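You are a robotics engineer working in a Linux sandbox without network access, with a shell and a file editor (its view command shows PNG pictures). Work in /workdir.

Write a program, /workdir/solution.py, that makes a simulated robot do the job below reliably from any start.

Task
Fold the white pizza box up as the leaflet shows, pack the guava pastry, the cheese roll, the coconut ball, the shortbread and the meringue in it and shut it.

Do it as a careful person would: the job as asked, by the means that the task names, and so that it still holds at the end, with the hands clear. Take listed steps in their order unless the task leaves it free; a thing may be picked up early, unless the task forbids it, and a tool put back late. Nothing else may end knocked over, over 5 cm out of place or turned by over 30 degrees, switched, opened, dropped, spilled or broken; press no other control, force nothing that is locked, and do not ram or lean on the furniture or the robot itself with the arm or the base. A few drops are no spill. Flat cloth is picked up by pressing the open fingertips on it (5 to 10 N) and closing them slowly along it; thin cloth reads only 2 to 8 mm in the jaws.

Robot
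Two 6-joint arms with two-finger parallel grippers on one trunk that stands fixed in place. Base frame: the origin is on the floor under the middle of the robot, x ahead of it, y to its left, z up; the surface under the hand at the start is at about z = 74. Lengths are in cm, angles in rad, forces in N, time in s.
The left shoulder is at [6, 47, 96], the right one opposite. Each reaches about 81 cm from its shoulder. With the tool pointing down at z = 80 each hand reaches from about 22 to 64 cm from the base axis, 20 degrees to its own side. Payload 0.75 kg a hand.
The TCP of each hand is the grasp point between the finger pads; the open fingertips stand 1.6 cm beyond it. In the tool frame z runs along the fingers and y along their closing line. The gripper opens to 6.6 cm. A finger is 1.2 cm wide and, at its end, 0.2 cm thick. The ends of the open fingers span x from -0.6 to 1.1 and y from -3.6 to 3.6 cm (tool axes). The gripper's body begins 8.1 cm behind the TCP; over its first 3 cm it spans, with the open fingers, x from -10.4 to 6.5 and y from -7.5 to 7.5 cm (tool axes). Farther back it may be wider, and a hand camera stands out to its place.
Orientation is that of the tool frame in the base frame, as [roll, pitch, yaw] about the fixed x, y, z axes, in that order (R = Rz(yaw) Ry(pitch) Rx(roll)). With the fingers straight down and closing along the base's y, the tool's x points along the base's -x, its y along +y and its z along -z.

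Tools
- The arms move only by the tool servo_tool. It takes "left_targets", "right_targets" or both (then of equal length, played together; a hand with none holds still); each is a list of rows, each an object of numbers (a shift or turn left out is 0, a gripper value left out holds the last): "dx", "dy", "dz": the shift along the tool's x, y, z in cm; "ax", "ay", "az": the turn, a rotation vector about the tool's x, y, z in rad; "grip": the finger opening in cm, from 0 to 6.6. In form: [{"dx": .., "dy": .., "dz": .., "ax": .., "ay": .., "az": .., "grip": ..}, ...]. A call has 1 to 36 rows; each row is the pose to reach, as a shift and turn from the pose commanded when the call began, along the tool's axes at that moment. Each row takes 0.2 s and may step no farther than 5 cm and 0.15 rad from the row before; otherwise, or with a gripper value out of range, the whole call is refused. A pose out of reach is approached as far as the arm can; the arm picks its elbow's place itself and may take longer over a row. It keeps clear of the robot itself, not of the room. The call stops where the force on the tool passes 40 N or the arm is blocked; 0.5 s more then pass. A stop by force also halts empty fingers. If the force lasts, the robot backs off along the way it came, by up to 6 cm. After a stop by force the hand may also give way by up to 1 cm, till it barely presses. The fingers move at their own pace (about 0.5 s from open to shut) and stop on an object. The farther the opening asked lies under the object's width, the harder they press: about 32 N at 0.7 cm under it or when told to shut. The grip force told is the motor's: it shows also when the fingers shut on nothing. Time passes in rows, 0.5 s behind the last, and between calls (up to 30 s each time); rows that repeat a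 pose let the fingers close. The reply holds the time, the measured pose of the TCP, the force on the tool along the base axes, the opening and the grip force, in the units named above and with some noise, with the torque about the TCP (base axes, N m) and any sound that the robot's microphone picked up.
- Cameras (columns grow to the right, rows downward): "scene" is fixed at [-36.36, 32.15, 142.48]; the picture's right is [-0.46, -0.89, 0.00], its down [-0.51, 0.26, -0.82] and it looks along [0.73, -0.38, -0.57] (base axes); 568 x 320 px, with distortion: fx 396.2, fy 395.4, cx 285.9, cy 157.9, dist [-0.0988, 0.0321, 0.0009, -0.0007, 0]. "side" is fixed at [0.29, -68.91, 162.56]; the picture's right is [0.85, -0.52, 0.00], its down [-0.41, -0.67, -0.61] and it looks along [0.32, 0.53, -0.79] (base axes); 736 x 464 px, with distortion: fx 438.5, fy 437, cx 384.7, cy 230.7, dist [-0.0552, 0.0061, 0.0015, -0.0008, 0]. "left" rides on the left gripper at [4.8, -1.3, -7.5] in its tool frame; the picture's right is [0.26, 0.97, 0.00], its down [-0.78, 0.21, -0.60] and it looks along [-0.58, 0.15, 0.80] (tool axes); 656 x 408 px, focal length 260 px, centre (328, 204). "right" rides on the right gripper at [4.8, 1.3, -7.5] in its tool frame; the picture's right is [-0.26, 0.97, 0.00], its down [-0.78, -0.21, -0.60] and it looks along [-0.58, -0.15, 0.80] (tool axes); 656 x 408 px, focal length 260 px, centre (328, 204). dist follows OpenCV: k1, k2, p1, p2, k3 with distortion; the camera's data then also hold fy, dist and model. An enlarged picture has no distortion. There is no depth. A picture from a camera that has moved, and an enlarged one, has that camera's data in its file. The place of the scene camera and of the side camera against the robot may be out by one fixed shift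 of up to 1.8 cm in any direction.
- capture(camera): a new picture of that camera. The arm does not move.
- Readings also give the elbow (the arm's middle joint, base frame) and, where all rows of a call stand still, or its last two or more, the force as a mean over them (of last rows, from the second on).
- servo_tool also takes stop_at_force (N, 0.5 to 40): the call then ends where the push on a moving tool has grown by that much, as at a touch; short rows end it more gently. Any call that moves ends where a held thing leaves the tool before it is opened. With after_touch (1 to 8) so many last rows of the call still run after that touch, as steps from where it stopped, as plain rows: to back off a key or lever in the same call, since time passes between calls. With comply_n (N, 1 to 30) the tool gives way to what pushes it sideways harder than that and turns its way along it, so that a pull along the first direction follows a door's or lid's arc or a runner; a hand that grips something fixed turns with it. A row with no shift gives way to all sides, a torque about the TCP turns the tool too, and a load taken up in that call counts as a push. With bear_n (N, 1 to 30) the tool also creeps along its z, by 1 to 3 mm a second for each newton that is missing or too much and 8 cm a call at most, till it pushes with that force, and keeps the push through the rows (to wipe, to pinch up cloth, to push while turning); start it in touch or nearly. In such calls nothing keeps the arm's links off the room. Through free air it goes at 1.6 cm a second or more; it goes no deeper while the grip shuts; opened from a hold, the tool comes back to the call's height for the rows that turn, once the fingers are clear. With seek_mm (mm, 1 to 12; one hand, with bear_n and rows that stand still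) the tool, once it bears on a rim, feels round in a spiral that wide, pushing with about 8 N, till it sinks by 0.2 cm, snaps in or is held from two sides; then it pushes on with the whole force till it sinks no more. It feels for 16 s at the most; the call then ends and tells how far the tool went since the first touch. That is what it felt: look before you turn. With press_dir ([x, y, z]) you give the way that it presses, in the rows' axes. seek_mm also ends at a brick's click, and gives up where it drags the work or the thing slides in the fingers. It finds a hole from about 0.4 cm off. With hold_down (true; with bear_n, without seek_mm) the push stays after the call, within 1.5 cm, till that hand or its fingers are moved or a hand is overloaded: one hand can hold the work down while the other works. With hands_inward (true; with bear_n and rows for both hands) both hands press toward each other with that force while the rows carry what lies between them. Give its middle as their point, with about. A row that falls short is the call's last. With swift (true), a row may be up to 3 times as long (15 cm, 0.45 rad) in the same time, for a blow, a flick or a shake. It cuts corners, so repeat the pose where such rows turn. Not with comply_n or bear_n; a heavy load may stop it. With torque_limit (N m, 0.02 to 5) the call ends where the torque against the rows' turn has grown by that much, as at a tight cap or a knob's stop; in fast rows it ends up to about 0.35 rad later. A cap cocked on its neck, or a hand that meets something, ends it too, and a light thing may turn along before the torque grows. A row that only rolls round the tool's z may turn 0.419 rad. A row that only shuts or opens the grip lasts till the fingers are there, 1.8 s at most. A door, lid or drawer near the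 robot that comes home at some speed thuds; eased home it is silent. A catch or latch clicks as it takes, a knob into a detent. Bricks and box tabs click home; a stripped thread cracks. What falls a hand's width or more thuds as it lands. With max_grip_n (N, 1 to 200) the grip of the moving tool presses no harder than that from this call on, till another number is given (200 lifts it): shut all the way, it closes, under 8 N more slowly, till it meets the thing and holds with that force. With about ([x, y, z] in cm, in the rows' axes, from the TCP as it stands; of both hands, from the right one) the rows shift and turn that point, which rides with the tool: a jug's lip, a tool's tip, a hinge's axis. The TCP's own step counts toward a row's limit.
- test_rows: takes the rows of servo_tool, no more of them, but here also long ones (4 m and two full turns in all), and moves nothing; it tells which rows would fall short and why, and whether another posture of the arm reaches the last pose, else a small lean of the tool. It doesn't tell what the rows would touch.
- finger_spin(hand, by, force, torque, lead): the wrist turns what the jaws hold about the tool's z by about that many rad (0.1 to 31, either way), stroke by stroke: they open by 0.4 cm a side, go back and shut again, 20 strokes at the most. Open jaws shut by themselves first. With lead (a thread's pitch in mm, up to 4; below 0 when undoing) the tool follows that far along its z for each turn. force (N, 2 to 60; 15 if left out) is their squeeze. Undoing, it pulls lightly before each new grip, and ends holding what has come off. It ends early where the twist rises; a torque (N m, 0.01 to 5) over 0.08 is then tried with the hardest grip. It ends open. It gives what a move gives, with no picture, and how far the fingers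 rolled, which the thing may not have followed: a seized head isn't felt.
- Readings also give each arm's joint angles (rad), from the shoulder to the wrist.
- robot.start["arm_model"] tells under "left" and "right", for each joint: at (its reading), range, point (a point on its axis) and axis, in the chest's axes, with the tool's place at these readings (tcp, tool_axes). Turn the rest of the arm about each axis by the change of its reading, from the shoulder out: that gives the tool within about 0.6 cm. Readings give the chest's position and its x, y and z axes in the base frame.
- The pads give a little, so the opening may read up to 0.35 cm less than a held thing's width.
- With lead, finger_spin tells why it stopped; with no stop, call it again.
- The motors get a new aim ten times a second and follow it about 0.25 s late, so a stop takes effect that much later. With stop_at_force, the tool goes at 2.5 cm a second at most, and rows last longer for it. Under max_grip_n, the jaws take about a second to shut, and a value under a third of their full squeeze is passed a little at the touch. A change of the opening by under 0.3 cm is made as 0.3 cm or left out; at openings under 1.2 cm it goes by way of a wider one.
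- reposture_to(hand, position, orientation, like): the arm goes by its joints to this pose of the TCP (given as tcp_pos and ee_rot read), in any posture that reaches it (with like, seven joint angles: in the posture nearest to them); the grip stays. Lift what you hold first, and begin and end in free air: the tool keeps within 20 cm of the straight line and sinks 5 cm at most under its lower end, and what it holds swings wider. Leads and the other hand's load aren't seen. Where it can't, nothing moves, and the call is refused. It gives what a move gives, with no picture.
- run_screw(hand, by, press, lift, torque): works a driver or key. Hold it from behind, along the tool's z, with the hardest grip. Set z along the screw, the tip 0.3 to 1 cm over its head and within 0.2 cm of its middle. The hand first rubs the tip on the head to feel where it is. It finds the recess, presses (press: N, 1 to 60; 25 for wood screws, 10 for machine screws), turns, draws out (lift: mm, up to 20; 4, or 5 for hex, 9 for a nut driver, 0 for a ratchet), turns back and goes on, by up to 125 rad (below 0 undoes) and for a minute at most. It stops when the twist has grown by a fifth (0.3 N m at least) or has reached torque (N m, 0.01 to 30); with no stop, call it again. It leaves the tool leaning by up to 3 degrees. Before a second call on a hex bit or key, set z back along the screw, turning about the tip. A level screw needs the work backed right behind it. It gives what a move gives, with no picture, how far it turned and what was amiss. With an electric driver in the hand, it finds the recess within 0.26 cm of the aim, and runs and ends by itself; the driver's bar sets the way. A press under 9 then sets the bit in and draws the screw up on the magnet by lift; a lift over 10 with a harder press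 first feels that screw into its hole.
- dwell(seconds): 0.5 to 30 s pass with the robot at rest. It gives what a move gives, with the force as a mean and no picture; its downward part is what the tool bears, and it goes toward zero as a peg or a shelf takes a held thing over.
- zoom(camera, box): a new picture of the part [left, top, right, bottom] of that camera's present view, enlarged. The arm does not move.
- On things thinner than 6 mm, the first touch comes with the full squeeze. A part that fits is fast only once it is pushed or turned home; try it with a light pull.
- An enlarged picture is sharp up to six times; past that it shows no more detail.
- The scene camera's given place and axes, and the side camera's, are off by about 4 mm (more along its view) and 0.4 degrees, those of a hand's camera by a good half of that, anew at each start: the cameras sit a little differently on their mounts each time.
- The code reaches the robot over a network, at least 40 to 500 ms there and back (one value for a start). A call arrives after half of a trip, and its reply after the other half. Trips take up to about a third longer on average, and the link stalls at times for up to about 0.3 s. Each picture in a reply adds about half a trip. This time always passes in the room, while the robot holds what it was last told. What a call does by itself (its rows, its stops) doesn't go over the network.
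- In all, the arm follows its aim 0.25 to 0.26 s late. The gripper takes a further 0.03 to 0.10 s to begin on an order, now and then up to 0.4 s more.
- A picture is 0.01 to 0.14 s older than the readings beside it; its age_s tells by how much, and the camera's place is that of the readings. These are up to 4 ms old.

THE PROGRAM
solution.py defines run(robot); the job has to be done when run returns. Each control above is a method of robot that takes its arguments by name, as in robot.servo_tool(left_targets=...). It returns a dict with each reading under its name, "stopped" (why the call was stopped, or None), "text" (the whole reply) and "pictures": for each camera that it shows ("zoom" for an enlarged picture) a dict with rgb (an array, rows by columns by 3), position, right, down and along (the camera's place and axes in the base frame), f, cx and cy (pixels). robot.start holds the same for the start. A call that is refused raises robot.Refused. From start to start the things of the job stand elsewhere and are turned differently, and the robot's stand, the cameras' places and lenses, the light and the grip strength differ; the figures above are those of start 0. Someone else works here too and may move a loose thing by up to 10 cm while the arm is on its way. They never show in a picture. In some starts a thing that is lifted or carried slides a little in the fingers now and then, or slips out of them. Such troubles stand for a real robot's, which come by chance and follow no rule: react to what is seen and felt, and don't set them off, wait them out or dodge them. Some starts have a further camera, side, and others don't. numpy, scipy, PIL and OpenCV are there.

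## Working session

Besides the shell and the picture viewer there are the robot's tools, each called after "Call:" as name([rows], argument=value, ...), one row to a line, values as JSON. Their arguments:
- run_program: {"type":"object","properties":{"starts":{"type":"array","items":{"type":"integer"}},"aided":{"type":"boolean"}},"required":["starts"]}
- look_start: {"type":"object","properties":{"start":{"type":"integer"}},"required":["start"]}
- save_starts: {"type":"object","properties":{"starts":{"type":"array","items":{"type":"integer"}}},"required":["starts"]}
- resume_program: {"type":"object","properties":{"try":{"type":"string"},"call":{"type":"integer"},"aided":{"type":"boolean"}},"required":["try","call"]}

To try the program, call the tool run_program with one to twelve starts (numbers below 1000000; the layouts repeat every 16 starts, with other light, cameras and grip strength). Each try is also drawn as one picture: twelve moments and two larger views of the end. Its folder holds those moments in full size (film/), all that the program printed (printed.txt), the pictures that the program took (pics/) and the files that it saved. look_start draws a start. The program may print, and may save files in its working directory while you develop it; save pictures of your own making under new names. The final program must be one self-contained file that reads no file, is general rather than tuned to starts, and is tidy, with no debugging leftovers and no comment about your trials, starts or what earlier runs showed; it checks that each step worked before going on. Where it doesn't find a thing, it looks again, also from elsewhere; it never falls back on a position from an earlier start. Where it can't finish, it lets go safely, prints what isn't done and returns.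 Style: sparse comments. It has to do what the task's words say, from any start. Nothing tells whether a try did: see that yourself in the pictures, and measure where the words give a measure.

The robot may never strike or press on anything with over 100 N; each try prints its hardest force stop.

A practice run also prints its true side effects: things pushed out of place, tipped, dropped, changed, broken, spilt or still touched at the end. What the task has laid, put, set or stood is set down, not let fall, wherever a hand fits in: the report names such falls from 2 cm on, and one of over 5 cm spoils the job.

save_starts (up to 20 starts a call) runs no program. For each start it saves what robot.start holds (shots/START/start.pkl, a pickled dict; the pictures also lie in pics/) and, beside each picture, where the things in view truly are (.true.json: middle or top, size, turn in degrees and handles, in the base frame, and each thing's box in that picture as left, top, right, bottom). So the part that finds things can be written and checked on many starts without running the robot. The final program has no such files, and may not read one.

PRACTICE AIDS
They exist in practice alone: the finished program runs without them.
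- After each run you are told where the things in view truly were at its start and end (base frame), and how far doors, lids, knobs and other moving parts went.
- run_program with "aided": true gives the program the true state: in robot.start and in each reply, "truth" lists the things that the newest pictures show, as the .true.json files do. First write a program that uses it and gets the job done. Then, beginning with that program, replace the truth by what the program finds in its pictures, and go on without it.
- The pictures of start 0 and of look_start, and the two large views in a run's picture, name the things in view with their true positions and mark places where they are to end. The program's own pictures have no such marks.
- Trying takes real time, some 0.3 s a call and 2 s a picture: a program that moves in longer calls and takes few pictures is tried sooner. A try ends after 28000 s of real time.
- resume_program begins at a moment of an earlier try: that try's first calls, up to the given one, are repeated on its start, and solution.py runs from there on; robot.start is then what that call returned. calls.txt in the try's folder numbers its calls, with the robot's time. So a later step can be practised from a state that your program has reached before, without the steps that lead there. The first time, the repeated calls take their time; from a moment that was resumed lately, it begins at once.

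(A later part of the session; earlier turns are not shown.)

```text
start 98: the program ran to its end; ended at 1284 s after 532 calls; force stops 0; side effects: none; picture: runs/063_start98/film.png
truly, at the start (base frame, cm): white pizza box middle [33.9, -20.3, 74.1], turned -173.0 degrees; guava pastry middle [49.7, 5.0, 75.4], turned 72.0 degrees; white pizza box inside top [33.9, -20.4, 74.3], turned -173.0 degrees; cheese roll middle [52.1, 13.1, 75.5], turned 72.0 degrees; coconut ball middle [41.6, 8.4, 75.8], turned 67.0 degrees; shortbread middle [42.0, 17.3, 75.3], turned 67.0 degrees; meringue middle [33.6, 11.7, 75.9], turned 69.0 degrees; white pizza box left side middle [47.4, -18.7, 74.1], turned to 0.0 degrees (shut 90.0, open 0.0); white pizza box front wall middle [32.5, -8.3, 74.1], turned to -0.0 degrees (shut 90.0, open 0.0); white pizza box wall top middle [32.2, -5.6, 74.1], turned to -0.0 degrees (shut 90.0, open 0.0); white pizza box left front ear middle [46.0, -6.6, 74.1], turned to -0.0 degrees (shut 90.0, open 0.0); white pizza box inner wall middle [31.9, -2.9, 74.1], turned to 0.0 degrees (shut 90.0, open 0.0); white pizza box back wall middle [35.3, -32.3, 74.1], turned to -0.0 degrees (shut 90.0, open 0.0); white pizza box left back ear middle [48.7, -30.7, 74.1], turned to 0.0 degrees (shut 90.0, open 0.0); white pizza box right side middle [20.4, -21.8, 74.1], turned to 0.0 degrees (shut 90.0, open 0.0); white pizza box right front ear middle [19.0, -9.7, 74.1], turned to -0.0 degrees (shut 90.0, open 0.0)
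truly, at the end (base frame, cm): white pizza box middle [31.7, -9.1, 74.1], turned -177.0 degrees; guava pastry middle [36.2, -4.7, 75.3], turned 3.0 degrees; white pizza box inside top [31.7, -9.3, 74.3], turned -177.0 degrees; cheese roll middle [24.8, -5.4, 75.4], turned 93.0 degrees; coconut ball middle [31.3, -5.2, 75.7], turned 70.0 degrees; shortbread middle [30.9, -12.8, 75.2], turned 66.0 degrees; meringue middle [37.8, -12.9, 75.8], turned -45.0 degrees; baking sheet middle [43.3, 12.2, 74.4], turned 67.0 degrees; white pizza box wall top middle [31.2, 0.2, 78.9], turned to 94.9 degrees (shut 90.0, open 0.0); white pizza box front wall middle [31.2, 0.6, 76.6], turned to 89.4 degrees (shut 90.0, open 0.0); white pizza box inner wall middle [31.2, -0.1, 76.5], turned to 84.3 degrees (shut 90.0, open 0.0); white pizza box left front ear middle [39.4, 0.7, 76.6], turned to 89.6 degrees (shut 90.0, open 0.0); white pizza box lid flap middle [31.2, -0.6, 76.3], turned to 85.1 degrees (shut 90.0, open 0.0); white pizza box right front ear middle [23.0, -0.3, 76.6], turned to 89.6 degrees (shut 90.0, open 0.0); white pizza box back wall middle [32.3, -18.8, 76.6], turned to 87.5 degrees (shut 90.0, open 0.0); white pizza box right back ear middle [23.8, -18.9, 76.6], turned to 89.4 degrees (shut 90.0, open 0.0)
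truly, parts that move: white pizza box left side turns from 90 (shut) to 0 (open) degrees: 0 at the start, 0 to 143.9 on the way, 89.8 at the end; white pizza box front wall turns from 90 (shut) to 0 (open) degrees: -0 at the start, -0.2 to 91.9 on the way, 89.4 at the end; white pizza box wall top turns from 90 (shut) to 0 (open) degrees: -0 at the start, -0 to 147.2 on the way, 94.9 at the end; white pizza box left front ear turns from 90 (shut) to 0 (open) degrees: -0 at the start, -21 to 144.6 on the way, 89.6 at the end; white pizza box inner wall turns from 90 (shut) to 0 (open) degrees: 0 at the start, -0.3 to 108.9 on the way, 84.3 at the end; white pizza box back wall turns from 90 (shut) to 0 (open) degrees: -0 at the start, -0.6 to 90.5 on the way, 87.5 at the end; white pizza box left back ear turns from 90 (shut) to 0 (open) degrees: 0 at the start, -21 to 168.5 on the way, 89.4 at the end; white pizza box right side turns from 90 (shut) to 0 (open) degrees: 0 at the start, 0 to 142 on the way, 89.8 at the end

start 99: the program ran to its end; ended at 1262 s after 504 calls; force stops 0; side effects: none; picture: runs/063_start99/film.png
truly, at the start (base frame, cm): white pizza box middle [34.3, -25.3, 74.1], turned -166.0 degrees; guava pastry middle [36.3, 13.4, 75.4], turned -40.0 degrees; white pizza box inside top [34.3, -25.4, 74.3], turned -166.0 degrees; cheese roll middle [42.9, 8.1, 75.5], turned -40.0 degrees; coconut ball middle [42.4, 19.6, 75.8], turned -45.0 degrees; shortbread middle [50.5, 15.9, 75.3], turned -45.0 degrees; meringue middle [48.4, 25.8, 75.9], turned -43.0 degrees; white pizza box left side middle [47.4, -22.0, 74.1], turned to 0.0 degrees (shut 90.0, open 0.0); white pizza box left front ear middle [44.5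, -10.1, 74.1], turned to -0.0 degrees (shut 90.0, open 0.0); white pizza box front wall middle [31.4, -13.5, 74.1], turned to -0.0 degrees (shut 90.0, open 0.0); white pizza box wall top middle [30.7, -10.9, 74.1], turned to -0.0 degrees (shut 90.0, open 0.0); white pizza box inner wall middle [30.1, -8.3, 74.1], turned to 0.0 degrees (shut 90.0, open 0.0); white pizza box left back ear middle [50.3, -33.7, 74.1], turned to 0.0 degrees (shut 90.0, open 0.0); white pizza box back wall middle [37.2, -37.0, 74.1], turned to -0.0 degrees (shut 90.0, open 0.0); leaflet middle [67.1, -29.3, 87.3], turned -92.0 degrees; white pizza box right side middle [21.1, -28.5, 74.1], turned to 0.0 degrees (shut 90.0, open 0.0)
truly, at the end (base frame, cm): white pizza box middle [31.8, -9.1, 74.1], turned 177.0 degrees; guava pastry middle [31.5, -11.9, 75.3], turned -79.0 degrees; white pizza box inside top [31.8, -9.2, 74.3], turned 177.0 degrees; cheese roll middle [31.7, -5.3, 75.4], turned -94.0 degrees; coconut ball middle [25.3, -12.1, 75.7], turned -48.0 degrees; shortbread middle [25.1, -6.4, 75.2], turned -50.0 degrees; meringue middle [38.3, -7.2, 75.8], turned -42.0 degrees; baking sheet middle [45.4, 16.7, 74.4], turned -44.0 degrees; white pizza box wall top middle [32.4, 0.3, 78.9], turned to 92.2 degrees (shut 90.0, open 0.0); white pizza box front wall middle [32.4, 0.6, 76.6], turned to 89.4 degrees (shut 90.0, open 0.0); white pizza box inner wall middle [32.3, -0.1, 76.6], turned to 87.0 degrees (shut 90.0, open 0.0); white pizza box lid flap middle [32.3, -0.6, 76.3], turned to 85.2 degrees (shut 90.0, open 0.0); white pizza box back wall middle [31.2, -18.8, 76.6], turned to 87.5 degrees (shut 90.0, open 0.0); white pizza box left front ear middle [40.6, -0.2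, 76.6], turned to 89.6 degrees (shut 90.0, open 0.0); white pizza box left back ear middle [39.7, -18.9, 76.6], turned to 89.8 degrees (shut 90.0, open 0.0); white pizza box right back ear middle [22.8, -17.9, 76.6], turned to 89.9 degrees (shut 90.0, open 0.0)
truly, parts that move: white pizza box left side turns from 90 (shut) to 0 (open) degrees: 0 at the start, 0 to 146.8 on the way, 89.6 at the end; white pizza box left front ear turns from 90 (shut) to 0 (open) degrees: -0 at the start, -27.9 to 143.2 on the way, 89.6 at the end; white pizza box front wall turns from 90 (shut) to 0 (open) degrees: -0 at the start, -0.2 to 91.8 on the way, 89.4 at the end; white pizza box wall top turns from 90 (shut) to 0 (open) degrees: -0 at the start, -0 to 149.3 on the way, 92.2 at the end; white pizza box inner wall turns from 90 (shut) to 0 (open) degrees: 0 at the start, -0.2 to 97.8 on the way, 87 at the end; white pizza box left back ear turns from 90 (shut) to 0 (open) degrees: 0 at the start, -27.9 to 171.4 on the way, 89.8 at the end; white pizza box back wall turns from 90 (shut) to 0 (open) degrees: -0 at the start, -0.5 to 90.5 on the way, 87.5 at the end; white pizza box right side turns from 90 (shut) to 0 (open) degrees: 0 at the start, 0 to 143.8 on the way, 89.6 at the end

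start 100: the program ran to its end; ended at 1180 s after 470 calls; force stops 1, the hardest at 40 N; side effects: none; picture: runs/063_start100/film.png
truly, at the start (base frame, cm): white pizza box middle [43.6, -21.5, 74.1], turned 156.0 degrees; guava pastry middle [42.4, 24.1, 75.4], turned -165.0 degrees; white pizza box inside top [43.5, -21.7, 74.3], turned 156.0 degrees; cheese roll middle [34.3, 21.8, 75.5], turned -165.0 degrees; coconut ball middle [44.0, 15.6, 75.8], turned -170.0 degrees; shortbread middle [36.3, 11.1, 75.3], turned -171.0 degrees; meringue middle [45.6, 7.0, 75.9], turned -168.0 degrees; white pizza box right side middle [31.2, -16.0, 74.1], turned to 0.0 degrees (shut 90.0, open 0.0); baking sheet middle [39.9, 14.8, 74.4], turned -170.0 degrees; white pizza box right front ear middle [36.1, -4.8, 74.1], turned to -0.0 degrees (shut 90.0, open 0.0); white pizza box right back ear middle [26.4, -27.0, 74.1], turned to 0.0 degrees (shut 90.0, open 0.0); white pizza box front wall middle [48.5, -10.5, 74.1], turned to -0.0 degrees (shut 90.0, open 0.0); white pizza box wall top middle [49.6, -8.0, 74.1], turned to -0.0 degrees (shut 90.0, open 0.0); white pizza box back wall middle [38.7, -32.6, 74.1], turned to -0.0 degrees (shut 90.0, open 0.0); white pizza box inner wall middle [50.7, -5.5, 74.1], turned to 0.0 degrees (shut 90.0, open 0.0); white pizza box left side middle [56.0, -27.0, 74.1], turned to 0.0 degrees (shut 90.0, open 0.0)
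truly, at the end (base frame, cm): white pizza box middle [32.5, -11.9, 74.1], turned -179.0 degrees; guava pastry middle [32.5, -15.2, 75.3], turned -164.0 degrees; white pizza box inside top [32.5, -12.0, 74.3], turned -179.0 degrees; cheese roll middle [27.0, -8.0, 75.4], turned -180.0 degrees; coconut ball middle [39.2, -9.2, 75.7], turned -173.0 degrees; shortbread middle [33.1, -8.2, 75.2], turned -168.0 degrees; meringue middle [26.0, -16.4, 75.8], turned -72.0 degrees; baking sheet middle [39.2, 16.3, 74.4], turned -173.0 degrees; white pizza box back wall middle [32.7, -21.6, 76.6], turned to 87.9 degrees (shut 90.0, open 0.0); white pizza box right back ear middle [24.2, -21.3, 76.6], turned to 89.4 degrees (shut 90.0, open 0.0); white pizza box wall top middle [32.4, -2.5, 79.0], turned to 85.1 degrees (shut 90.0, open 0.0); white pizza box left back ear middle [41.1, -21.1, 76.6], turned to 89.4 degrees (shut 90.0, open 0.0); white pizza box front wall middle [32.4, -2.2, 76.6], turned to 89.4 degrees (shut 90.0, open 0.0); white pizza box inner wall middle [32.4, -2.9, 76.7], turned to 94.1 degrees (shut 90.0, open 0.0); white pizza box right front ear middle [24.2, -2.6, 76.6], turned to 89.6 degrees (shut 90.0, open 0.0); white pizza box lid flap middle [32.4, -3.3, 76.3], turned to 85.7 degrees (shut 90.0, open 0.0)
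truly, parts that move: white pizza box right side turns from 90 (shut) to 0 (open) degrees: 0 at the start, 0 to 141.8 on the way, 89.5 at the end; white pizza box right front ear turns from 90 (shut) to 0 (open) degrees: -0 at the start, -15.5 to 148.3 on the way, 89.6 at the end; white pizza box right back ear turns from 90 (shut) to 0 (open) degrees: 0 at the start, -15.5 to 172 on the way, 89.4 at the end; white pizza box front wall turns from 90 (shut) to 0 (open) degrees: -0 at the start, -0.3 to 92.2 on the way, 89.4 at the end; white pizza box wall top turns from 90 (shut) to 0 (open) degrees: -0 at the start, -0 to 147.3 on the way, 85.1 at the end; white pizza box back wall turns from 90 (shut) to 0 (open) degrees: -0 at the start, -0.3 to 90.5 on the way, 87.9 at the end; white pizza box inner wall turns from 90 (shut) to 0 (open) degrees: 0 at the start, -0.5 to 109.2 on the way, 94.1 at the end; white pizza box left side turns from 90 (shut) to 0 (open) degrees: 0 at the start, 0 to 143.6 on the way, 89.5 at the end

start 101: the program ran to its end; ended at 1307 s after 516 calls; force stops 1, the hardest at 40 N; side effects: none; picture: runs/063_start101/film.png
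truly, at the start (base frame, cm): white pizza box middle [37.7, -28.2, 74.1], turned -170.0 degrees; guava pastry middle [42.3, 21.3, 75.4], turned -165.0 degrees; white pizza box inside top [37.7, -28.4, 74.3], turned -170.0 degrees; cheese roll middle [34.2, 18.8, 75.5], turned -165.0 degrees; coconut ball middle [43.9, 12.7, 75.8], turned -170.0 degrees; shortbread middle [36.2, 8.2, 75.3], turned -170.0 degrees; meringue middle [45.5, 4.2, 75.9], turned -168.0 degrees; white pizza box wall top middle [35.2, -13.6, 74.1], turned to -0.0 degrees (shut 90.0, open 0.0); white pizza box inner wall middle [34.8, -11.0, 74.1], turned to 0.0 degrees (shut 90.0, open 0.0); white pizza box front wall middle [35.7, -16.3, 74.1], turned to -0.0 degrees (shut 90.0, open 0.0); white pizza box right front ear middle [22.3, -18.4, 74.1], turned to -0.0 degrees (shut 90.0, open 0.0); white pizza box left front ear middle [49.0, -13.9, 74.1], turned to -0.0 degrees (shut 90.0, open 0.0); baking sheet middle [39.8, 11.9, 74.4], turned -169.0 degrees; white pizza box right side middle [24.3, -30.5, 74.1], turned to 0.0 degrees (shut 90.0, open 0.0); white pizza box left side middle [51.1, -26.0, 74.1], turned to 0.0 degrees (shut 90.0, open 0.0); white pizza box back wall middle [39.7, -40.1, 74.1], turned to -0.0 degrees (shut 90.0, open 0.0)
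truly, at the end (base frame, cm): white pizza box middle [31.7, -13.7, 74.1], turned 180.0 degrees; guava pastry middle [31.5, -9.0, 75.3], turned -180.0 degrees; white pizza box inside top [31.7, -13.9, 74.3], turned 180.0 degrees; cheese roll middle [26.0, -10.1, 75.4], turned -180.0 degrees; coconut ball middle [25.6, -17.9, 75.7], turned -50.0 degrees; shortbread middle [37.8, -17.8, 75.2], turned 149.0 degrees; meringue middle [31.2, -18.1, 75.8], turned 153.0 degrees; baking sheet middle [39.8, 11.9, 74.4], turned -169.0 degrees; white pizza box back wall middle [31.7, -23.4, 76.6], turned to 88.4 degrees (shut 90.0, open 0.0); white pizza box right back ear middle [23.2, -23.0, 76.6], turned to 90.7 degrees (shut 90.0, open 0.0); white pizza box left back ear middle [40.2, -23.0, 76.6], turned to 90.7 degrees (shut 90.0, open 0.0); white pizza box wall top middle [31.7, -4.4, 79.0], turned to 82.4 degrees (shut 90.0, open 0.0); white pizza box front wall middle [31.7, -4.0, 76.6], turned to 89.5 degrees (shut 90.0, open 0.0); white pizza box inner wall middle [31.7, -4.7, 76.7], turned to 96.6 degrees (shut 90.0, open 0.0); white pizza box right front ear middle [23.5, -4.4, 76.6], turned to 89.6 degrees (shut 90.0, open 0.0); white pizza box lid middle [31.7, -14.4, 78.6], turned to 93.6 degrees (shut 90.0, open 0.0)
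truly, parts that move: white pizza box wall top turns from 90 (shut) to 0 (open) degrees: -0 at the start, -0 to 148.4 on the way, 82.4 at the end; white pizza box inner wall turns from 90 (shut) to 0 (open) degrees: 0 at the start, -0.2 to 105.7 on the way, 96.6 at the end; white pizza box front wall turns from 90 (shut) to 0 (open) degrees: -0 at the start, -0.2 to 92.4 on the way, 89.5 at the end; white pizza box right front ear turns from 90 (shut) to 0 (open) degrees: -0 at the start, -15.6 to 149.1 on the way, 89.6 at the end; white pizza box left front ear turns from 90 (shut) to 0 (open) degrees: -0 at the start, -19.2 to 143.3 on the way, 89.6 at the end; white pizza box right side turns from 90 (shut) to 0 (open) degrees: 0 at the start, 0 to 141.9 on the way, 89.5 at the end; white pizza box left side turns from 90 (shut) to 0 (open) degrees: 0 at the start, 0 to 143.1 on the way, 89.5 at the end; white pizza box back wall turns from 90 (shut) to 0 (open) degrees: -0 at the start, -0.4 to 90.5 on the way, 88.4 at the end

start 102: the program ran to its end; ended at 1369 s after 561 calls; force stops 0; side effects: sweet cheese broken; picture: runs/063_start102/film.png
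truly, at the start (base frame, cm): white pizza box middle [39.6, -26.8, 74.1], turned -178.0 degrees; guava pastry middle [58.7, 1.4, 75.4], turned 97.0 degrees; white pizza box inside top [39.6, -27.0, 74.3], turned -178.0 degrees; cheese roll middle [57.5, 9.8, 75.5], turned 97.0 degrees; coconut ball middle [50.1, 1.1, 75.8], turned 92.0 degrees; shortbread middle [46.7, 9.3, 75.3], turned 92.0 degrees; meringue middle [41.4, 0.7, 75.9], turned 94.0 degrees; white pizza box front wall middle [39.1, -14.7, 74.1], turned to -0.0 degrees (shut 90.0, open 0.0); white pizza box wall top middle [39.0, -12.0, 74.1], turned to -0.0 degrees (shut 90.0, open 0.0); white pizza box inner wall middle [38.9, -9.3, 74.1], turned to 0.0 degrees (shut 90.0, open 0.0); white pizza box right front ear middle [25.6, -15.1, 74.1], turned to -0.0 degrees (shut 90.0, open 0.0); white pizza box right side middle [26.1, -27.4, 74.1], turned to 0.0 degrees (shut 90.0, open 0.0); white pizza box left front ear middle [52.7, -14.0, 74.1], turned to -0.0 degrees (shut 90.0, open 0.0); white pizza box left side middle [53.2, -26.2, 74.1], turned to 0.0 degrees (shut 90.0, open 0.0); white pizza box back wall middle [40.1, -38.9, 74.1], turned to -0.0 degrees (shut 90.0, open 0.0); white pizza box right back ear middle [26.6, -39.4, 74.1], turned to 0.0 degrees (shut 90.0, open 0.0)
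truly, at the end (base frame, cm): white pizza box middle [32.7, -15.3, 74.1], turned -179.0 degrees; guava pastry middle [31.6, -19.4, 75.3], turned 121.0 degrees; white pizza box inside top [32.7, -15.4, 74.3], turned -179.0 degrees; cheese roll middle [39.8, -13.9, 75.4], turned -44.0 degrees; coconut ball middle [26.8, -11.2, 75.7], turned 57.0 degrees; shortbread middle [33.9, -11.6, 75.2], turned 92.0 degrees; meringue middle [39.0, -19.3, 75.8], turned 74.0 degrees; white pizza box back wall middle [32.9, -25.0, 76.6], turned to 87.7 degrees (shut 90.0, open 0.0); white pizza box right back ear middle [24.4, -24.7, 76.6], turned to 89.7 degrees (shut 90.0, open 0.0); white pizza box left back ear middle [41.3, -24.4, 76.6], turned to 89.6 degrees (shut 90.0, open 0.0); baking sheet middle [49.9, 5.3, 74.4], turned 92.0 degrees; white pizza box wall top middle [32.5, -5.9, 79.0], turned to 89.8 degrees (shut 90.0, open 0.0); white pizza box lid middle [32.7, -16.0, 78.6], turned to 94.4 degrees (shut 90.0, open 0.0); white pizza box front wall middle [32.5, -5.6, 76.6], turned to 89.4 degrees (shut 90.0, open 0.0); white pizza box inner wall middle [32.5, -6.3, 76.6], turned to 89.3 degrees (shut 90.0, open 0.0); white pizza box right front ear middle [24.3, -6.1, 76.6], turned to 89.6 degrees (shut 90.0, open 0.0)
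truly, parts that move: white pizza box front wall turns from 90 (shut) to 0 (open) degrees: -0 at the start, -0.2 to 91.3 on the way, 89.4 at the end; white pizza box wall top turns from 90 (shut) to 0 (open) degrees: -0 at the start, -0 to 150.6 on the way, 89.8 at the end; white pizza box inner wall turns from 90 (shut) to 0 (open) degrees: 0 at the start, -0.5 to 102.1 on the way, 89.3 at the end; white pizza box right front ear turns from 90 (shut) to 0 (open) degrees: -0 at the start, -25.7 to 150.4 on the way, 89.6 at the end; white pizza box right side turns from 90 (shut) to 0 (open) degrees: 0 at the start, 0 to 144.8 on the way, 89.6 at the end; white pizza box left front ear turns from 90 (shut) to 0 (open) degrees: -0 at the start, -19.9 to 145.3 on the way, 89.6 at the end; white pizza box left side turns from 90 (shut) to 0 (open) degrees: 0 at the start, 0 to 143.5 on the way, 89.6 at the end; white pizza box back wall turns from 90 (shut) to 0 (open) degrees: -0 at the start, -0.2 to 90 on the way, 87.7 at the end

start 103: the program ran to its end; ended at 1155 s after 439 calls; force stops 0; side effects: none; picture: runs/063_start103/film.png
truly, at the start (base frame, cm): white pizza box middle [36.3, -27.1, 74.1], turned 166.0 degrees; guava pastry middle [47.1, 19.9, 75.4], turned -130.0 degrees; white pizza box inside top [36.2, -27.3, 74.3], turned 166.0 degrees; cheese roll middle [41.9, 13.3, 75.5], turned -130.0 degrees; coconut ball middle [53.4, 13.9, 75.8], turned -135.0 degrees; shortbread middle [49.7, 5.7, 75.3], turned -135.0 degrees; meringue middle [59.6, 7.8, 75.9], turned -133.0 degrees; white pizza box front wall middle [39.2, -15.4, 74.1], turned to -0.0 degrees (shut 90.0, open 0.0); white pizza box right front ear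 middle [26.1, -12.0, 74.1], turned to -0.0 degrees (shut 90.0, open 0.0); white pizza box wall top middle [39.8, -12.7, 74.1], turned to -0.0 degrees (shut 90.0, open 0.0); white pizza box inner wall middle [40.5, -10.1, 74.1], turned to 0.0 degrees (shut 90.0, open 0.0); white pizza box right side middle [23.1, -23.8, 74.1], turned to 0.0 degrees (shut 90.0, open 0.0); baking sheet middle [50.4, 10.8, 74.4], turned -134.0 degrees; white pizza box left front ear middle [52.4, -18.5, 74.1], turned to -0.0 degrees (shut 90.0, open 0.0); white pizza box left side middle [49.4, -30.4, 74.1], turned to 0.0 degrees (shut 90.0, open 0.0); white pizza box back wall middle [33.4, -38.8, 74.1], turned to -0.0 degrees (shut 90.0, open 0.0)
truly, at the end (base frame, cm): white pizza box middle [32.4, -10.0, 74.1], turned 180.0 degrees; guava pastry middle [25.9, -13.3, 75.3], turned -120.0 degrees; white pizza box inside top [32.4, -10.1, 74.3], turned 180.0 degrees; cheese roll middle [26.0, -6.1, 75.4], turned -90.0 degrees; coconut ball middle [32.3, -7.5, 75.7], turned -141.0 degrees; shortbread middle [37.2, -6.2, 75.2], turned -136.0 degrees; meringue middle [32.5, -14.3, 75.8], turned -149.0 degrees; white pizza box wall top middle [32.5, -0.6, 79.0], turned to 84.3 degrees (shut 90.0, open 0.0); white pizza box front wall middle [32.5, -0.3, 76.6], turned to 89.4 degrees (shut 90.0, open 0.0); baking sheet middle [50.4, 10.8, 74.4], turned -134.0 degrees; white pizza box inner wall middle [32.5, -1.0, 76.7], turned to 94.8 degrees (shut 90.0, open 0.0); white pizza box right front ear middle [24.2, -0.6, 76.6], turned to 89.6 degrees (shut 90.0, open 0.0); white pizza box lid flap middle [32.5, -1.4, 76.3], turned to 85.2 degrees (shut 90.0, open 0.0); white pizza box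 back wall middle [32.4, -19.7, 76.6], turned to 87.5 degrees (shut 90.0, open 0.0); white pizza box left front ear middle [40.7, -0.6, 76.6], turned to 89.6 degrees (shut 90.0, open 0.0); white pizza box right back ear middle [24.0, -19.3, 76.6], turned to 89.6 degrees (shut 90.0, open 0.0)
truly, parts that move: white pizza box front wall turns from 90 (shut) to 0 (open) degrees: -0 at the start, -0.2 to 91.5 on the way, 89.4 at the end; white pizza box right front ear turns from 90 (shut) to 0 (open) degrees: -0 at the start, -14.8 to 148.5 on the way, 89.6 at the end; white pizza box wall top turns from 90 (shut) to 0 (open) degrees: -0 at the start, -0 to 148 on the way, 84.3 at the end; white pizza box inner wall turns from 90 (shut) to 0 (open) degrees: 0 at the start, -0.1 to 103.8 on the way, 94.8 at the end; white pizza box right side turns from 90 (shut) to 0 (open) degrees: 0 at the start, 0 to 141.6 on the way, 89.6 at the end; white pizza box left front ear turns from 90 (shut) to 0 (open) degrees: -0 at the start, -24.8 to 146.5 on the way, 89.6 at the end; white pizza box left side turns from 90 (shut) to 0 (open) degrees: 0 at the start, 0 to 145.3 on the way, 89.6 at the end; white pizza box back wall turns from 90 (shut) to 0 (open) degrees: -0 at the start, -0.3 to 90.5 on the way, 87.5 at the end
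```

```bash
cd /workdir; cat lg.py; for s in 109 96 111 102; do echo == $s; grep -n -E "^(DONE|TROUBLE)" runs/063_start$s/log.txt | cut -c1-150; done; cat dev/lid.py
```

```text
import sys,re
run,a,b=sys.argv[1],int(sys.argv[2]),int(sys.argv[3]); keep=sys.argv[4].split(',') if len(sys.argv)>4 else None; skip=sys.argv[5].split(',') if len(sys.argv)>5 else []
n=0
for l in open(f'/workdir/runs/{run}/log.txt'):
    m=re.search(r'#(\d+)',l); n=int(m.group(1)) if m else n
    if not a<=n<=b or any(l.strip().startswith(k) for k in skip): continue
    l=l.rstrip()
    if keep: l=re.sub(r' ([a-z]+)([+-]?)=[-0-9!]+',lambda m:m.group(0) if m.group(1) in keep else '',l)
    l=re.sub(r' t\d+ ',' ',l); l=re.sub(r'\) \([^)]*\) e',') e',l) if re.search(r'w-?0\.0',l) else l
    l=l.replace('-0.0','0').replace(' 0.0 0.0)',')').replace(' 0.1 0.0)',')').replace('0.0','0'); l=re.sub(r' +',' ',l)
    print(l[:230])
== 109
13:DONE finding the box #12 t23 r (7.7 7.6 9.7) (6.5 1.1 9.8) e(0.0 0.1 -0.2) F(5 5 -1) w6.60/0 box(28.2 -24.5 8.0 0.0 0.0) 
50:DONE folding the sides up #73 t200 r (-15.6 -0.2 8.2) (-9.1 -0.2 8.2) e(0.1 -0.3 -0.1) F(-5 0 0) w6.55/0 box(42.6 -44.0 5.0 0.0 0.0) side-=81 fear-
78:DONE folding the ears in #126 t321 r (-8.2 12.1 7.8) (-4.3 6.8 7.2) e(0.0 -0.1 -0.1) F(-0 -2 -4) w6.60/0 box(37.5 -35.3 -3.0 0.0 0.0) fear-=80 side
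110:DONE raising the front wall #176 t474 r (0.2 10.9 10.3) (0.2 4.3 10.3) e(-0.0 -0.0 -0.0) F(-2 -2 1) w6.59/0 box(37.1 -39.6 -3.0 0.0 0.0) top=66 fr
156:DONE rolling the front wall in #248 t625 r (-3.3 8.4 16.9) (-3.3 1.8 16.9) e(0.1 0.2 -0.1) F(5 6 0) w6.60/0 box(36.5 -22.6 -2.0 0.0 0.0) top=82 in
228:DONE creasing the wings and the flap #369 t970 r (-4.6 -6.9 6.5) (-9.5 -11.2 7.4) e(0.1 0.0 0.0) F(0 -1 -4) w6.60/0 box(40.5 -33.8 -4.0 0.0 0.0) b
239:DONE raising the lid #387 t1018 r (-2.1 -2.7 26.6) (-1.9 -9.3 26.7) e(-0.4 -0.0 -0.3) F(5 6 2) w6.59/0 box(32.2 -10.8 -3.0 0.0 0.0) bear-=64 wing-
291:DONE packing the pastries #473 t1184 r (-5.3 -1.5 18.7) (0.2 -5.1 18.7) e(-0.2 -0.2 -0.1) F(5 5 -0) w6.60/0 box(32.2 -10.8 -3.0 0.0 0.0) top=82 si
313:TROUBLE shutting the lid: Unfinished('the box is not to be seen') #506 t1268 r (-6.2 -1.8 28.9) (-6.0 -8.3 28.9) e(-0.2 -0.2 -0.1) F(-3 -7 -3) w6.
319:TROUBLE shutting the lid: Unfinished('the box is not to be seen') #518 t1297 r (-6.2 -1.5 28.9) (-6.0 -8.0 28.9) e(-0.2 0.0 -0.1) F(-3 -7 -4) w6.5
325:TROUBLE shutting the lid: Unfinished('the box is not to be seen') #530 t1326 r (-6.3 -1.7 29.1) (-6.1 -8.2 29.1) e(-0.3 -0.2 0.1) F(-2 -6 -4) w6.5
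== 96
13:DONE finding the box #12 t27 r (-3.8 8.4 10.2) (-1.1 2.4 10.2) e(-0.1 0.1 0.2) F(2 7 -1) w6.59/0 box(34.7 -21.6 -23.0 0.0 0.0) 
55:DONE folding the sides up #82 t237 r (-16.0 0.0 8.4) (-9.4 0.0 8.3) e(0.0 0.1 0.1) F(-6 -3 1) w6.56/0 box(44.2 -28.6 1.0 0.0 0.0) side-=80 side+=81
77:DONE folding the ears in #124 t345 r (-8.2 12.1 7.8) (-4.4 6.8 7.2) e(0.0 -0.1 -0.1) F(0 -0 -4) w6.59/0 box(41.6 -28.2 0.0 0.0 0.0) fear-=81 side-=
106:DONE raising the front wall #167 t486 r (0.2 10.6 10.2) (0.1 4.1 10.2) e(-0.1 0.1 -0.1) F(-7 -4 -0) w6.58/0 box(41.8 -32.3 2.0 0.1 0.0) top=78 fro
153:DONE rolling the front wall in #240 t666 r (-3.8 8.1 17.0) (-3.8 1.5 16.9) e(-0.0 0.0 -0.1) F(5 7 0) w6.56/0 box(37.0 -21.1 -5.0 0.0 0.0) top=81 i
212:DONE creasing the wings and the flap #335 t978 r (-4.2 -6.9 7.4) (-7.9 -12.4 8.0) e(0.2 0.1 0.1) F(2 2 -4) w6.59/0 box(42.1 -25.3 -5.0 0.0 0.0) be
222:DONE raising the lid #354 t1036 r (-1.8 -3.4 27.2) (-1.8 -10.0 27.2) e(-0.3 -0.0 0.2) F(5 6 2) w6.59/0 box(32.1 -9.2 1.0 0.0 0.0) bear-=91 wing-=9
276:DONE packing the pastries #443 t1230 r (-5.0 -1.6 18.0) (0.4 -5.3 18.1) e(-0.1 -0.2 -0.7) F(-4 -6 -2) w6.59/0 box(32.1 -9.2 1.0 0.0 0.0) bear-=91 
338:TROUBLE shutting the lid: Unfinished('the lid does not stay shut') #537 t1511 r (-6.5 2.1 26.8) (-6.5 -4.5 26.8) e(-0.3 -0.3 -0.2) F(-3 -7 -4) w6.
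344:TROUBLE shutting the lid: Unfinished('the box is not to be seen') #549 t1542 r (-6.3 -5.9 28.8) (-6.2 -12.5 28.8) e(-0.1 0.1 -0.2) F(-3 -6 -3) w6.
365:DONE shutting the lid #584 t1634 r (-6.1 3.8 26.9) (-6.0 -2.7 26.9) e(-0.3 -0.1 -0.1) F(-3 -9 -4) w6.48/0 box(32.7 -5.3 0.0 0.1 0.0) lid=94 wing-=
== 111
13:DONE finding the box #12 t23 r (-5.8 7.5 9.5) (-5.3 0.9 9.5) e(-0.1 0.0 -0.5) F(5 7 -2) w6.59/0 box(44.9 -23.0 -7.0 0.0 0.0) 
49:DONE folding the sides up #68 t193 r (-15.3 0.3 8.3) (-8.7 0.2 8.3) e(0.1 0.1 0.0) F(-4 -3 1) w6.59/0 box(42.8 -22.7 -5.0 0.0 0.0) side-=83 fear-=-
68:DONE folding the ears in #104 t277 r (-8.0 12.0 7.8) (-4.2 6.6 7.3) e(0.0 0.0 -0.1) F(3 1 -4) w6.59/0 box(42.7 -21.4 -4.0 0.1 0.0) fear-=80 side-=7
74:TROUBLE raising the front wall: OutOfReach('right hand: [43.5 -2.3 74.3]') #111 t294 r (0.2 16.5 8.4) (0.2 9.9 8.3) e(0.1 -0.0 0.1) F(8 9 -1) w6.59
81:TROUBLE raising the front wall: OutOfReach('right hand: [43.5 -2.2 74.3]') #123 t327 r (0.0 16.6 8.3) (-0.0 10.0 8.3) e(0.0 0.1 -0.0) F(8 8 -2) w6.
115:DONE raising the front wall #179 t493 r (0.2 10.1 10.2) (0.2 3.5 10.2) e(0.1 0.0 -0.1) F(-6 -4 0) w6.59/0 box(42.6 -26.0 0.0 0.0 0.0) top=71 front
168:TROUBLE rolling the front wall in: Unfinished('the left hand does not see the box') #255 t659 r (0.0 9.8 10.2) (0.0 3.2 10.3) e(0.0 0.1 -0.0) F(1 
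240:DONE rolling the front wall in #366 t884 r (-3.6 8.1 17.2) (-3.5 1.6 17.2) e(-0.0 0.0 0.2) F(4 6 -1) w6.55/0 box(35.9 -22.5 -6.0 0.0 0.0) top=83 i
325:DONE creasing the wings and the flap #493 t1240 r (-4.1 -6.5 7.5) (-7.8 -11.9 8.1) e(0.0 0.0 0.2) F(-2 1 -2) w6.59/0 box(40.1 -28.4 -6.0 0.0 0.0) 
335:DONE raising the lid #512 t1294 r (-1.8 -2.9 26.8) (-1.8 -9.5 26.8) e(-0.1 -0.0 -0.2) F(6 5 1) w6.59/0 box(32.0 -11.0 2.0 0.0 0.0) bear-=90 wing-=
389:DONE packing the pastries #600 t1452 r (-5.4 -0.9 18.4) (-0.2 -5.0 18.5) e(0.0 -0.0 -0.3) F(-4 -6 -1) w6.59/0 box(32.0 -11.0 2.0 0.0 0.0) top=84 b
405:DONE shutting the lid #622 t1505 r (-5.6 3.3 26.6) (-5.6 -3.3 26.7) e(-0.0 -0.1 -0.3) F(-3 -5 -3) w6.59/0 box(32.0 -11.6 2.0 0.0 0.0) lid=94 top=9
== 102
13:DONE finding the box #13 t28 r (-1.9 9.9 9.7) (-2.2 3.3 9.7) e(0.0 0.0 -0.3) F(5 4 -2) w6.60/0 box(39.6 -26.8 2.0 0.0 0.0) 
47:DONE folding the sides up #73 t206 r (-15.9 -0.1 8.2) (-9.3 -0.1 8.2) e(0.1 -0.0 -0.1) F(-4 -2 1) w6.58/0 box(42.5 -28.8 1.0 0.1 0.0) side-=83 fear
66:DONE folding the ears in #109 t295 r (-8.1 12.3 7.9) (-4.3 6.9 7.4) e(0.0 0.0 0.1) F(-1 -2 -4) w6.60/0 box(42.4 -28.2 0.0 0.0 0.0) fear-=80 side-=7
98:DONE raising the front wall #159 t447 r (0.5 10.6 10.2) (0.5 4.0 10.2) e(0.1 -0.0 -0.1) F(-5 -3 0) w6.58/0 box(42.8 -32.0 3.0 0.0 0.0) top=66 front
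145:DONE rolling the front wall in #231 t599 r (-3.8 8.2 17.0) (-3.7 1.6 17.0) e(-0.1 0.0 0.0) F(5 6 -0) w6.60/0 box(35.8 -21.4 -5.0 0.0 0.0) top=82 i
198:DONE creasing the wings and the flap #318 t862 r (-4.3 -6.8 7.5) (-8.0 -12.2 8.0) e(0.0 0.0 0.2) F(-2 -1 -4) w6.58/0 box(42.1 -26.1 -2.0 0.0 0.0) 
208:DONE raising the lid #338 t924 r (-1.9 -2.6 26.9) (-2.0 -9.2 26.9) e(-0.1 0.1 -0.1) F(4 6 3) w6.60/0 box(32.9 -15.4 0.0 0.0 0.0) bear-=91 wing-=94
317:DONE packing the pastries #537 t1307 r (-5.4 -0.4 18.6) (-0.5 -4.7 18.6) e(-0.3 0.2 -0.1) F(6 6 -1) w6.58/0 box(32.9 -15.4 0.0 0.0 0.0) top=82 sid
333:DONE shutting the lid #559 t1362 r (-5.7 3.1 26.6) (-5.8 -3.5 26.7) e(-0.0 -0.1 -0.4) F(-3 -5 -2) w6.55/0 box(32.7 -15.3 1.0 0.0 0.0) lid=94 top=9
from roll import *
from functools import partial

PINCH = np.array([[-1.0, 0, 0], [0, 0, 1], [0, 1, 0]])
PACKING = (32.0, -8.0)
RIM = (-0.5, 9.1, 5.15)


class Shutter(Roller):
    def roomy(self, stops, leans, towards, yaws=range(-135, 181, 45)):
        """Turns of a shut hand that clear the box at all these stops, each a point and the folds then; best first."""
        found = []
        for turn in ((y, k, t) for k in leans for t in towards for y in yaws):
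            room = 1.5
            for p, folds in stops:
                room = min(room, leeway({**self.folds, **folds}, frame(upright(*turn), p), 0)) if room > 0.1 else 0
            if room > 0.1:
                found.append((0.01 * turn[1] - room, turn))
        return [turn for _, turn in sorted(found)]

    def aim_left(self, box, stops, turns):
        """The first of these turns in which the left hand reaches all the stops."""
        arm = self.arms['left']
        for turn in turns:
            poses = [box @ frame(upright(*turn), p) for p, _ in stops]
            if all(off_platform(T) and arm.spans(T) for T in poses) and all(arm.posture(T) is not None for T in poses):
                self.choice = turn
                return upright(*turn)
        return None

    def anchorage(self, point, folds, leans=(12, 20, 26, 31, 36, 42, 48)):
        stops = [(np.array(point) + step, folds) for step in ((0, 0, 0.2), (0, 0.5, 6.5 - 0.7 * point[2]), (0, 7, 8 - 0.7 * point[2]))]
        return stops, self.roomy(stops, leans, (90, 105, 120), (-90, 90, 0))

    def anchor(self, stops, turns, force=15.0, look=False):
        """Hold the tray down with the left hand's shut fingertips; gives the way out again."""
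        R = self.aim_left(self.box(), stops, turns)
        if R is None:
            raise Unfinished('the left hand cannot hold the box')
        self.hop('left', self.box() @ frame(R, stops[2][0]), WIDE if look else 0, 11)
        if look:
            self.glance([self.shot('left')], drift=0.6)
        way = [self.box() @ frame(R, p) for p, _ in stops]
        self.move('left', [(way[2], 0)] * 3 * look + [(way[1], 0), (raised(way[0], 1), 0)], 2)
        self.learn('left')
        self.move('left', [(way[0], 0), (way[0], 0, np.r_[-force * UP, 0, 0, 0])], 2)
        self.note(f'anchor {self.choice}', 'left')
        return [(T, 0) for T in way]

    def flap_hold(self, box, back, lid, lean, grip=0.0, out=0.0, pull=0.0):
        F = panel_frames({'back': back, 'lid': lid, 'flap': 90 + lean - back - lid})
        return box @ F['flap'] @ frame(PINCH, (5, -34.3 - out, 0)), grip, np.r_[-pull * (box @ F['lid'])[:3, 1], 0, 0, 0]

    def lift_path(self, box):
        """(back, lid, lean) up and down again, with as much lean as the wrist allows."""
        for lean in (54, 49, 44):
            up = [(3, 8, 5), (8, 14, 10), (20, 18, 16), (35, 18, 26), (50, 17, 35), (79, 15, lean)]
            down = [(50, 10, lean), (36, 6, lean), (25, 4, lean)]
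            if all(self.reaches('right', self.flap_hold(box, *p)[0]) for p in (up[-1], up[0], down[0], down[-1])):
                return up, down
        return None

    def see_lid(self, guesses):
        self.use('right')
        for _ in range(2):
            self.hop('right', self.box() @ frame(upright(0), (-2, -6, 27) if guesses[0]['back'] < 60 else (-6, 0, 27)), WIDE, 27)
            if self.see(guesses):
                return

    def raise_lid(self):
        """Hold the tray down and lift the lid by its flap until the back wall stands."""
        hold = self.anchorage((-5, -1, THICK), {})
        self.fixed -= {'back', 'lid'}
        for _ in range(4):
            if not self.make_room(PACKING, lambda box: self.lift_path(box) and self.aim_left(box, *hold) is not None, 2.0):
                raise Unfinished('there is no room to raise the lid')
            rest = self.folds['back'], self.folds['lid'], max(0, self.folds['back'] + self.folds['lid'] - 5)
            self.stand_over(lambda: self.flap_hold(self.box(), *rest, out=7)[0])
            B, path = self.box(), self.lift_path(self.box())
            if path is None:
                continue
            up, down = path
            way_out = self.anchor(*hold, 20)
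            self.move('right', [self.flap_hold(B, *rest, w, out) for w, out in ((WIDE, 0), (4, 0), (2, 0), (1, 0), (0, 0), (0, 0))], 2, max_grip_n=200)
            self.note('pinched')
            if self.move('right', [self.flap_hold(B, *p, pull=4) for p in up if sum(p[:2]) > sum(rest[:2])], 1.4, 0.08):
                self.note('lifted')
                self.move('right', [self.flap_hold(B, *p) for p in down], 1.8)
            T = self.arms['right'].pose(self.arms['right'].aim)
            self.move('right', [(T, 2), (T, 4), (T, WIDE), (T @ frame(p=[0, 0, -7]), WIDE)])
            self.move('left', way_out)
            self.note('raised')
            self.see_lid([{'back': a, 'lid': 4, 'flap': 80} for a in (25, 12, 38, 0)])
            if self.folds['back'] + self.folds['lid'] > 13:
                return
        raise Unfinished('the lid does not stay up')

    def behind_lid(self, box, back, lid, force=0.0):
        """The shut fingertips on the lid's outer face."""
        pitch = np.interp(back + lid, [35, 70, 120, 150], [68, 62, 50, 30])
        F = panel_frames({'back': back, 'lid': lid})['lid']
        thumb = (0, -14.4 - np.interp(back + lid, [70, 130], [14, 10.5]), -0.3)
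        return box @ frame(upright(0, pitch, -90), apply(F, thumb)), 0.0, np.r_[-force * UP, 0, 0, 0]

    def astride_lid(self, box, back, lid, force=0.0):
        """One fingertip on the lid and one on the back wall, which a lid with a soft crease doesn't draw up."""
        F = panel_frames({'back': back, 'lid': lid})
        high = apply(F['lid'], (0, -np.interp(back, [80, 88], [16, 20]), -0.2))
        across = high - apply(F['back'], (0, -13.4, -0.2))
        R = upright(0, min(np.degrees(np.arctan2(across[2], across[1])), np.interp(back, [50, 85], [55, 63])), -90)
        opening = np.linalg.norm(across)
        return box @ frame(R, high - R[:, 1] * opening / 2), opening, np.r_[-force * UP, 0, 0, 0]

    def before_flap(self, box, R, lid, flap):
        """The shut fingertips on the flap's outer face near its edge, but above the rim."""
        F = panel_frames({'back': 90, 'lid': min(lid, 79) - 2, 'flap': flap})['flap']
        p = apply(F, [RIM[0], -35.8, -THICK / 2]) + [0, 0.43, -0.25]
        return frame(R, apply(box, [*p[:2], max(p[2], 5.9)])), 0.0

    def tip_lid_over(self, push, arc, first, lever):
        """Push the lid over from behind until its wings are between the sides, unless they catch."""
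        self.hop('right', frame(p=-8 * self.box()[:3, 1]) @ arc[0][0], 0, 23)
        self.note('behind')
        self.move('right', arc, 1.5)
        self.note('over')
        for lids in np.split(np.linspace(first, 67, 12), 4):
            entered = self.move('right', [push(88, a) for a in lids], 0.7)
            self.note('wings')
            if not entered or self.error('right')[2] > 0.4 + 0.8 * lever:
                return False
        return True

    def tuck_flap(self, push, tip, lever):
        """The left hand steers the flap in as the lid sinks; a lid that stays high has its flap on the rim."""
        B = self.box()
        R, out, level = tip[:3, :3], B[:3, 1], self.error('right')[2]

        def lower(lids, flaps):
            self.send({'right': self.plan(self.arms['right'], [push(88, a) for a in lids]),
                       'left': self.plan(self.arms['left'], [self.before_flap(B, R, *p) for p in zip(lids, flaps)])})
            self.note('lowered')

        tuck = [self.before_flap(B, R, 65, a) for a in (60, 75, 88, 110)]
        self.move('left', [(tip, 0), (frame(p=3 * out + UP) @ tip, 0), (frame(p=2 * out + 0.5 * UP) @ tuck[0][0], 0)] + tuck, 0.8)
        self.note('tucked', 'left')
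        for first, bend in ((67, 128), (76, 140), (76, 152)):
            lids = np.arange(first, 87)
            lower(lids, np.interp(lids, [67, 77, 81, 86], [110, bend, bend, 108]))
            inside = self.error('right')[2] - level < 1.25 * lever
            if inside:
                break
        else:
            lower([80, 75, 70], [108, 100, 90])
        self.move('left', [(frame(p=2 * out + UP) @ tip, 0)], 1.0)
        return inside

    def press_lid(self, push):
        """Press the lid home, and leave it slowly."""
        self.move('right', [push(88, 91)] + [push(88, 93, 12)] * 4, 0.5)
        self.note('pressed')
        T, opening, _ = push(88, 91)
        self.move('right', [(raised(T, by), opening) for by in (0, 1, 2, 3, 5, 7)], 1.0)
        self.move('right', [(frame(p=-8 * self.box()[:3, 1] + 18 * UP) @ T, WIDE)])
        self.note('shut')

    def bring_lid_down(self):
        B = self.box()
        pose, first, lever = (self.behind_lid, 33, 0.75) if self.folds['lid'] < 25 else (self.astride_lid, 42, 0.4)
        push = partial(pose, B)
        arc = [self.behind_lid(B, *p) for p in np.linspace((-15, 42), (60, 36), 12)] + [push(*p) for p in np.linspace((60, 36), (88, first), 6)]
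        way_out = self.anchor(*self.anchorage(RIM, {'back': 88, 'lid': 50}, (43, 48)), 14, look=True)
        entered = self.tip_lid_over(push, arc, first, lever)
        if entered and self.tuck_flap(push, way_out[0][0], lever):
            self.move('left', way_out[-1:])
            return self.press_lid(push)
        if entered:
            self.move('left', way_out[-1:])
        self.move('right', arc[:2:-1], 2)
        self.back_off('right', 4)
        self.move('left', way_out[2 * entered:])

    def shut_lid(self):
        self.see_lid([{'back': self.folds['back']}])
        pressed = False
        for _ in range(5):
            pressed = not pressed and self.folds['back'] + self.folds['lid'] > 155 and self.folds['flap'] > 30
            if pressed:
                self.hop('right', raised(self.behind_lid(self.box(), 88, 80)[0], 4), 0, 14)
                self.press_lid(partial(self.behind_lid, self.box()))
            else:
                self.bring_lid_down()
            self.see_lid([dict(zip(('back', 'lid', 'flap', 'wing+', 'wing-'), (*a, 87, 87)))
                          for a in ((88, 93, 88), (87, 80, 80), (87, 82, 45), (80, 60, 70), (65, 40, 70), (52, 50, 65), (45, 32, 70), (42, 18, 70))])
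            self.note('seen')
            if 176 < self.folds['back'] + self.folds['lid'] < 190 and self.folds['flap'] > 30:
                return
        raise Unfinished('the lid does not stay shut')
```

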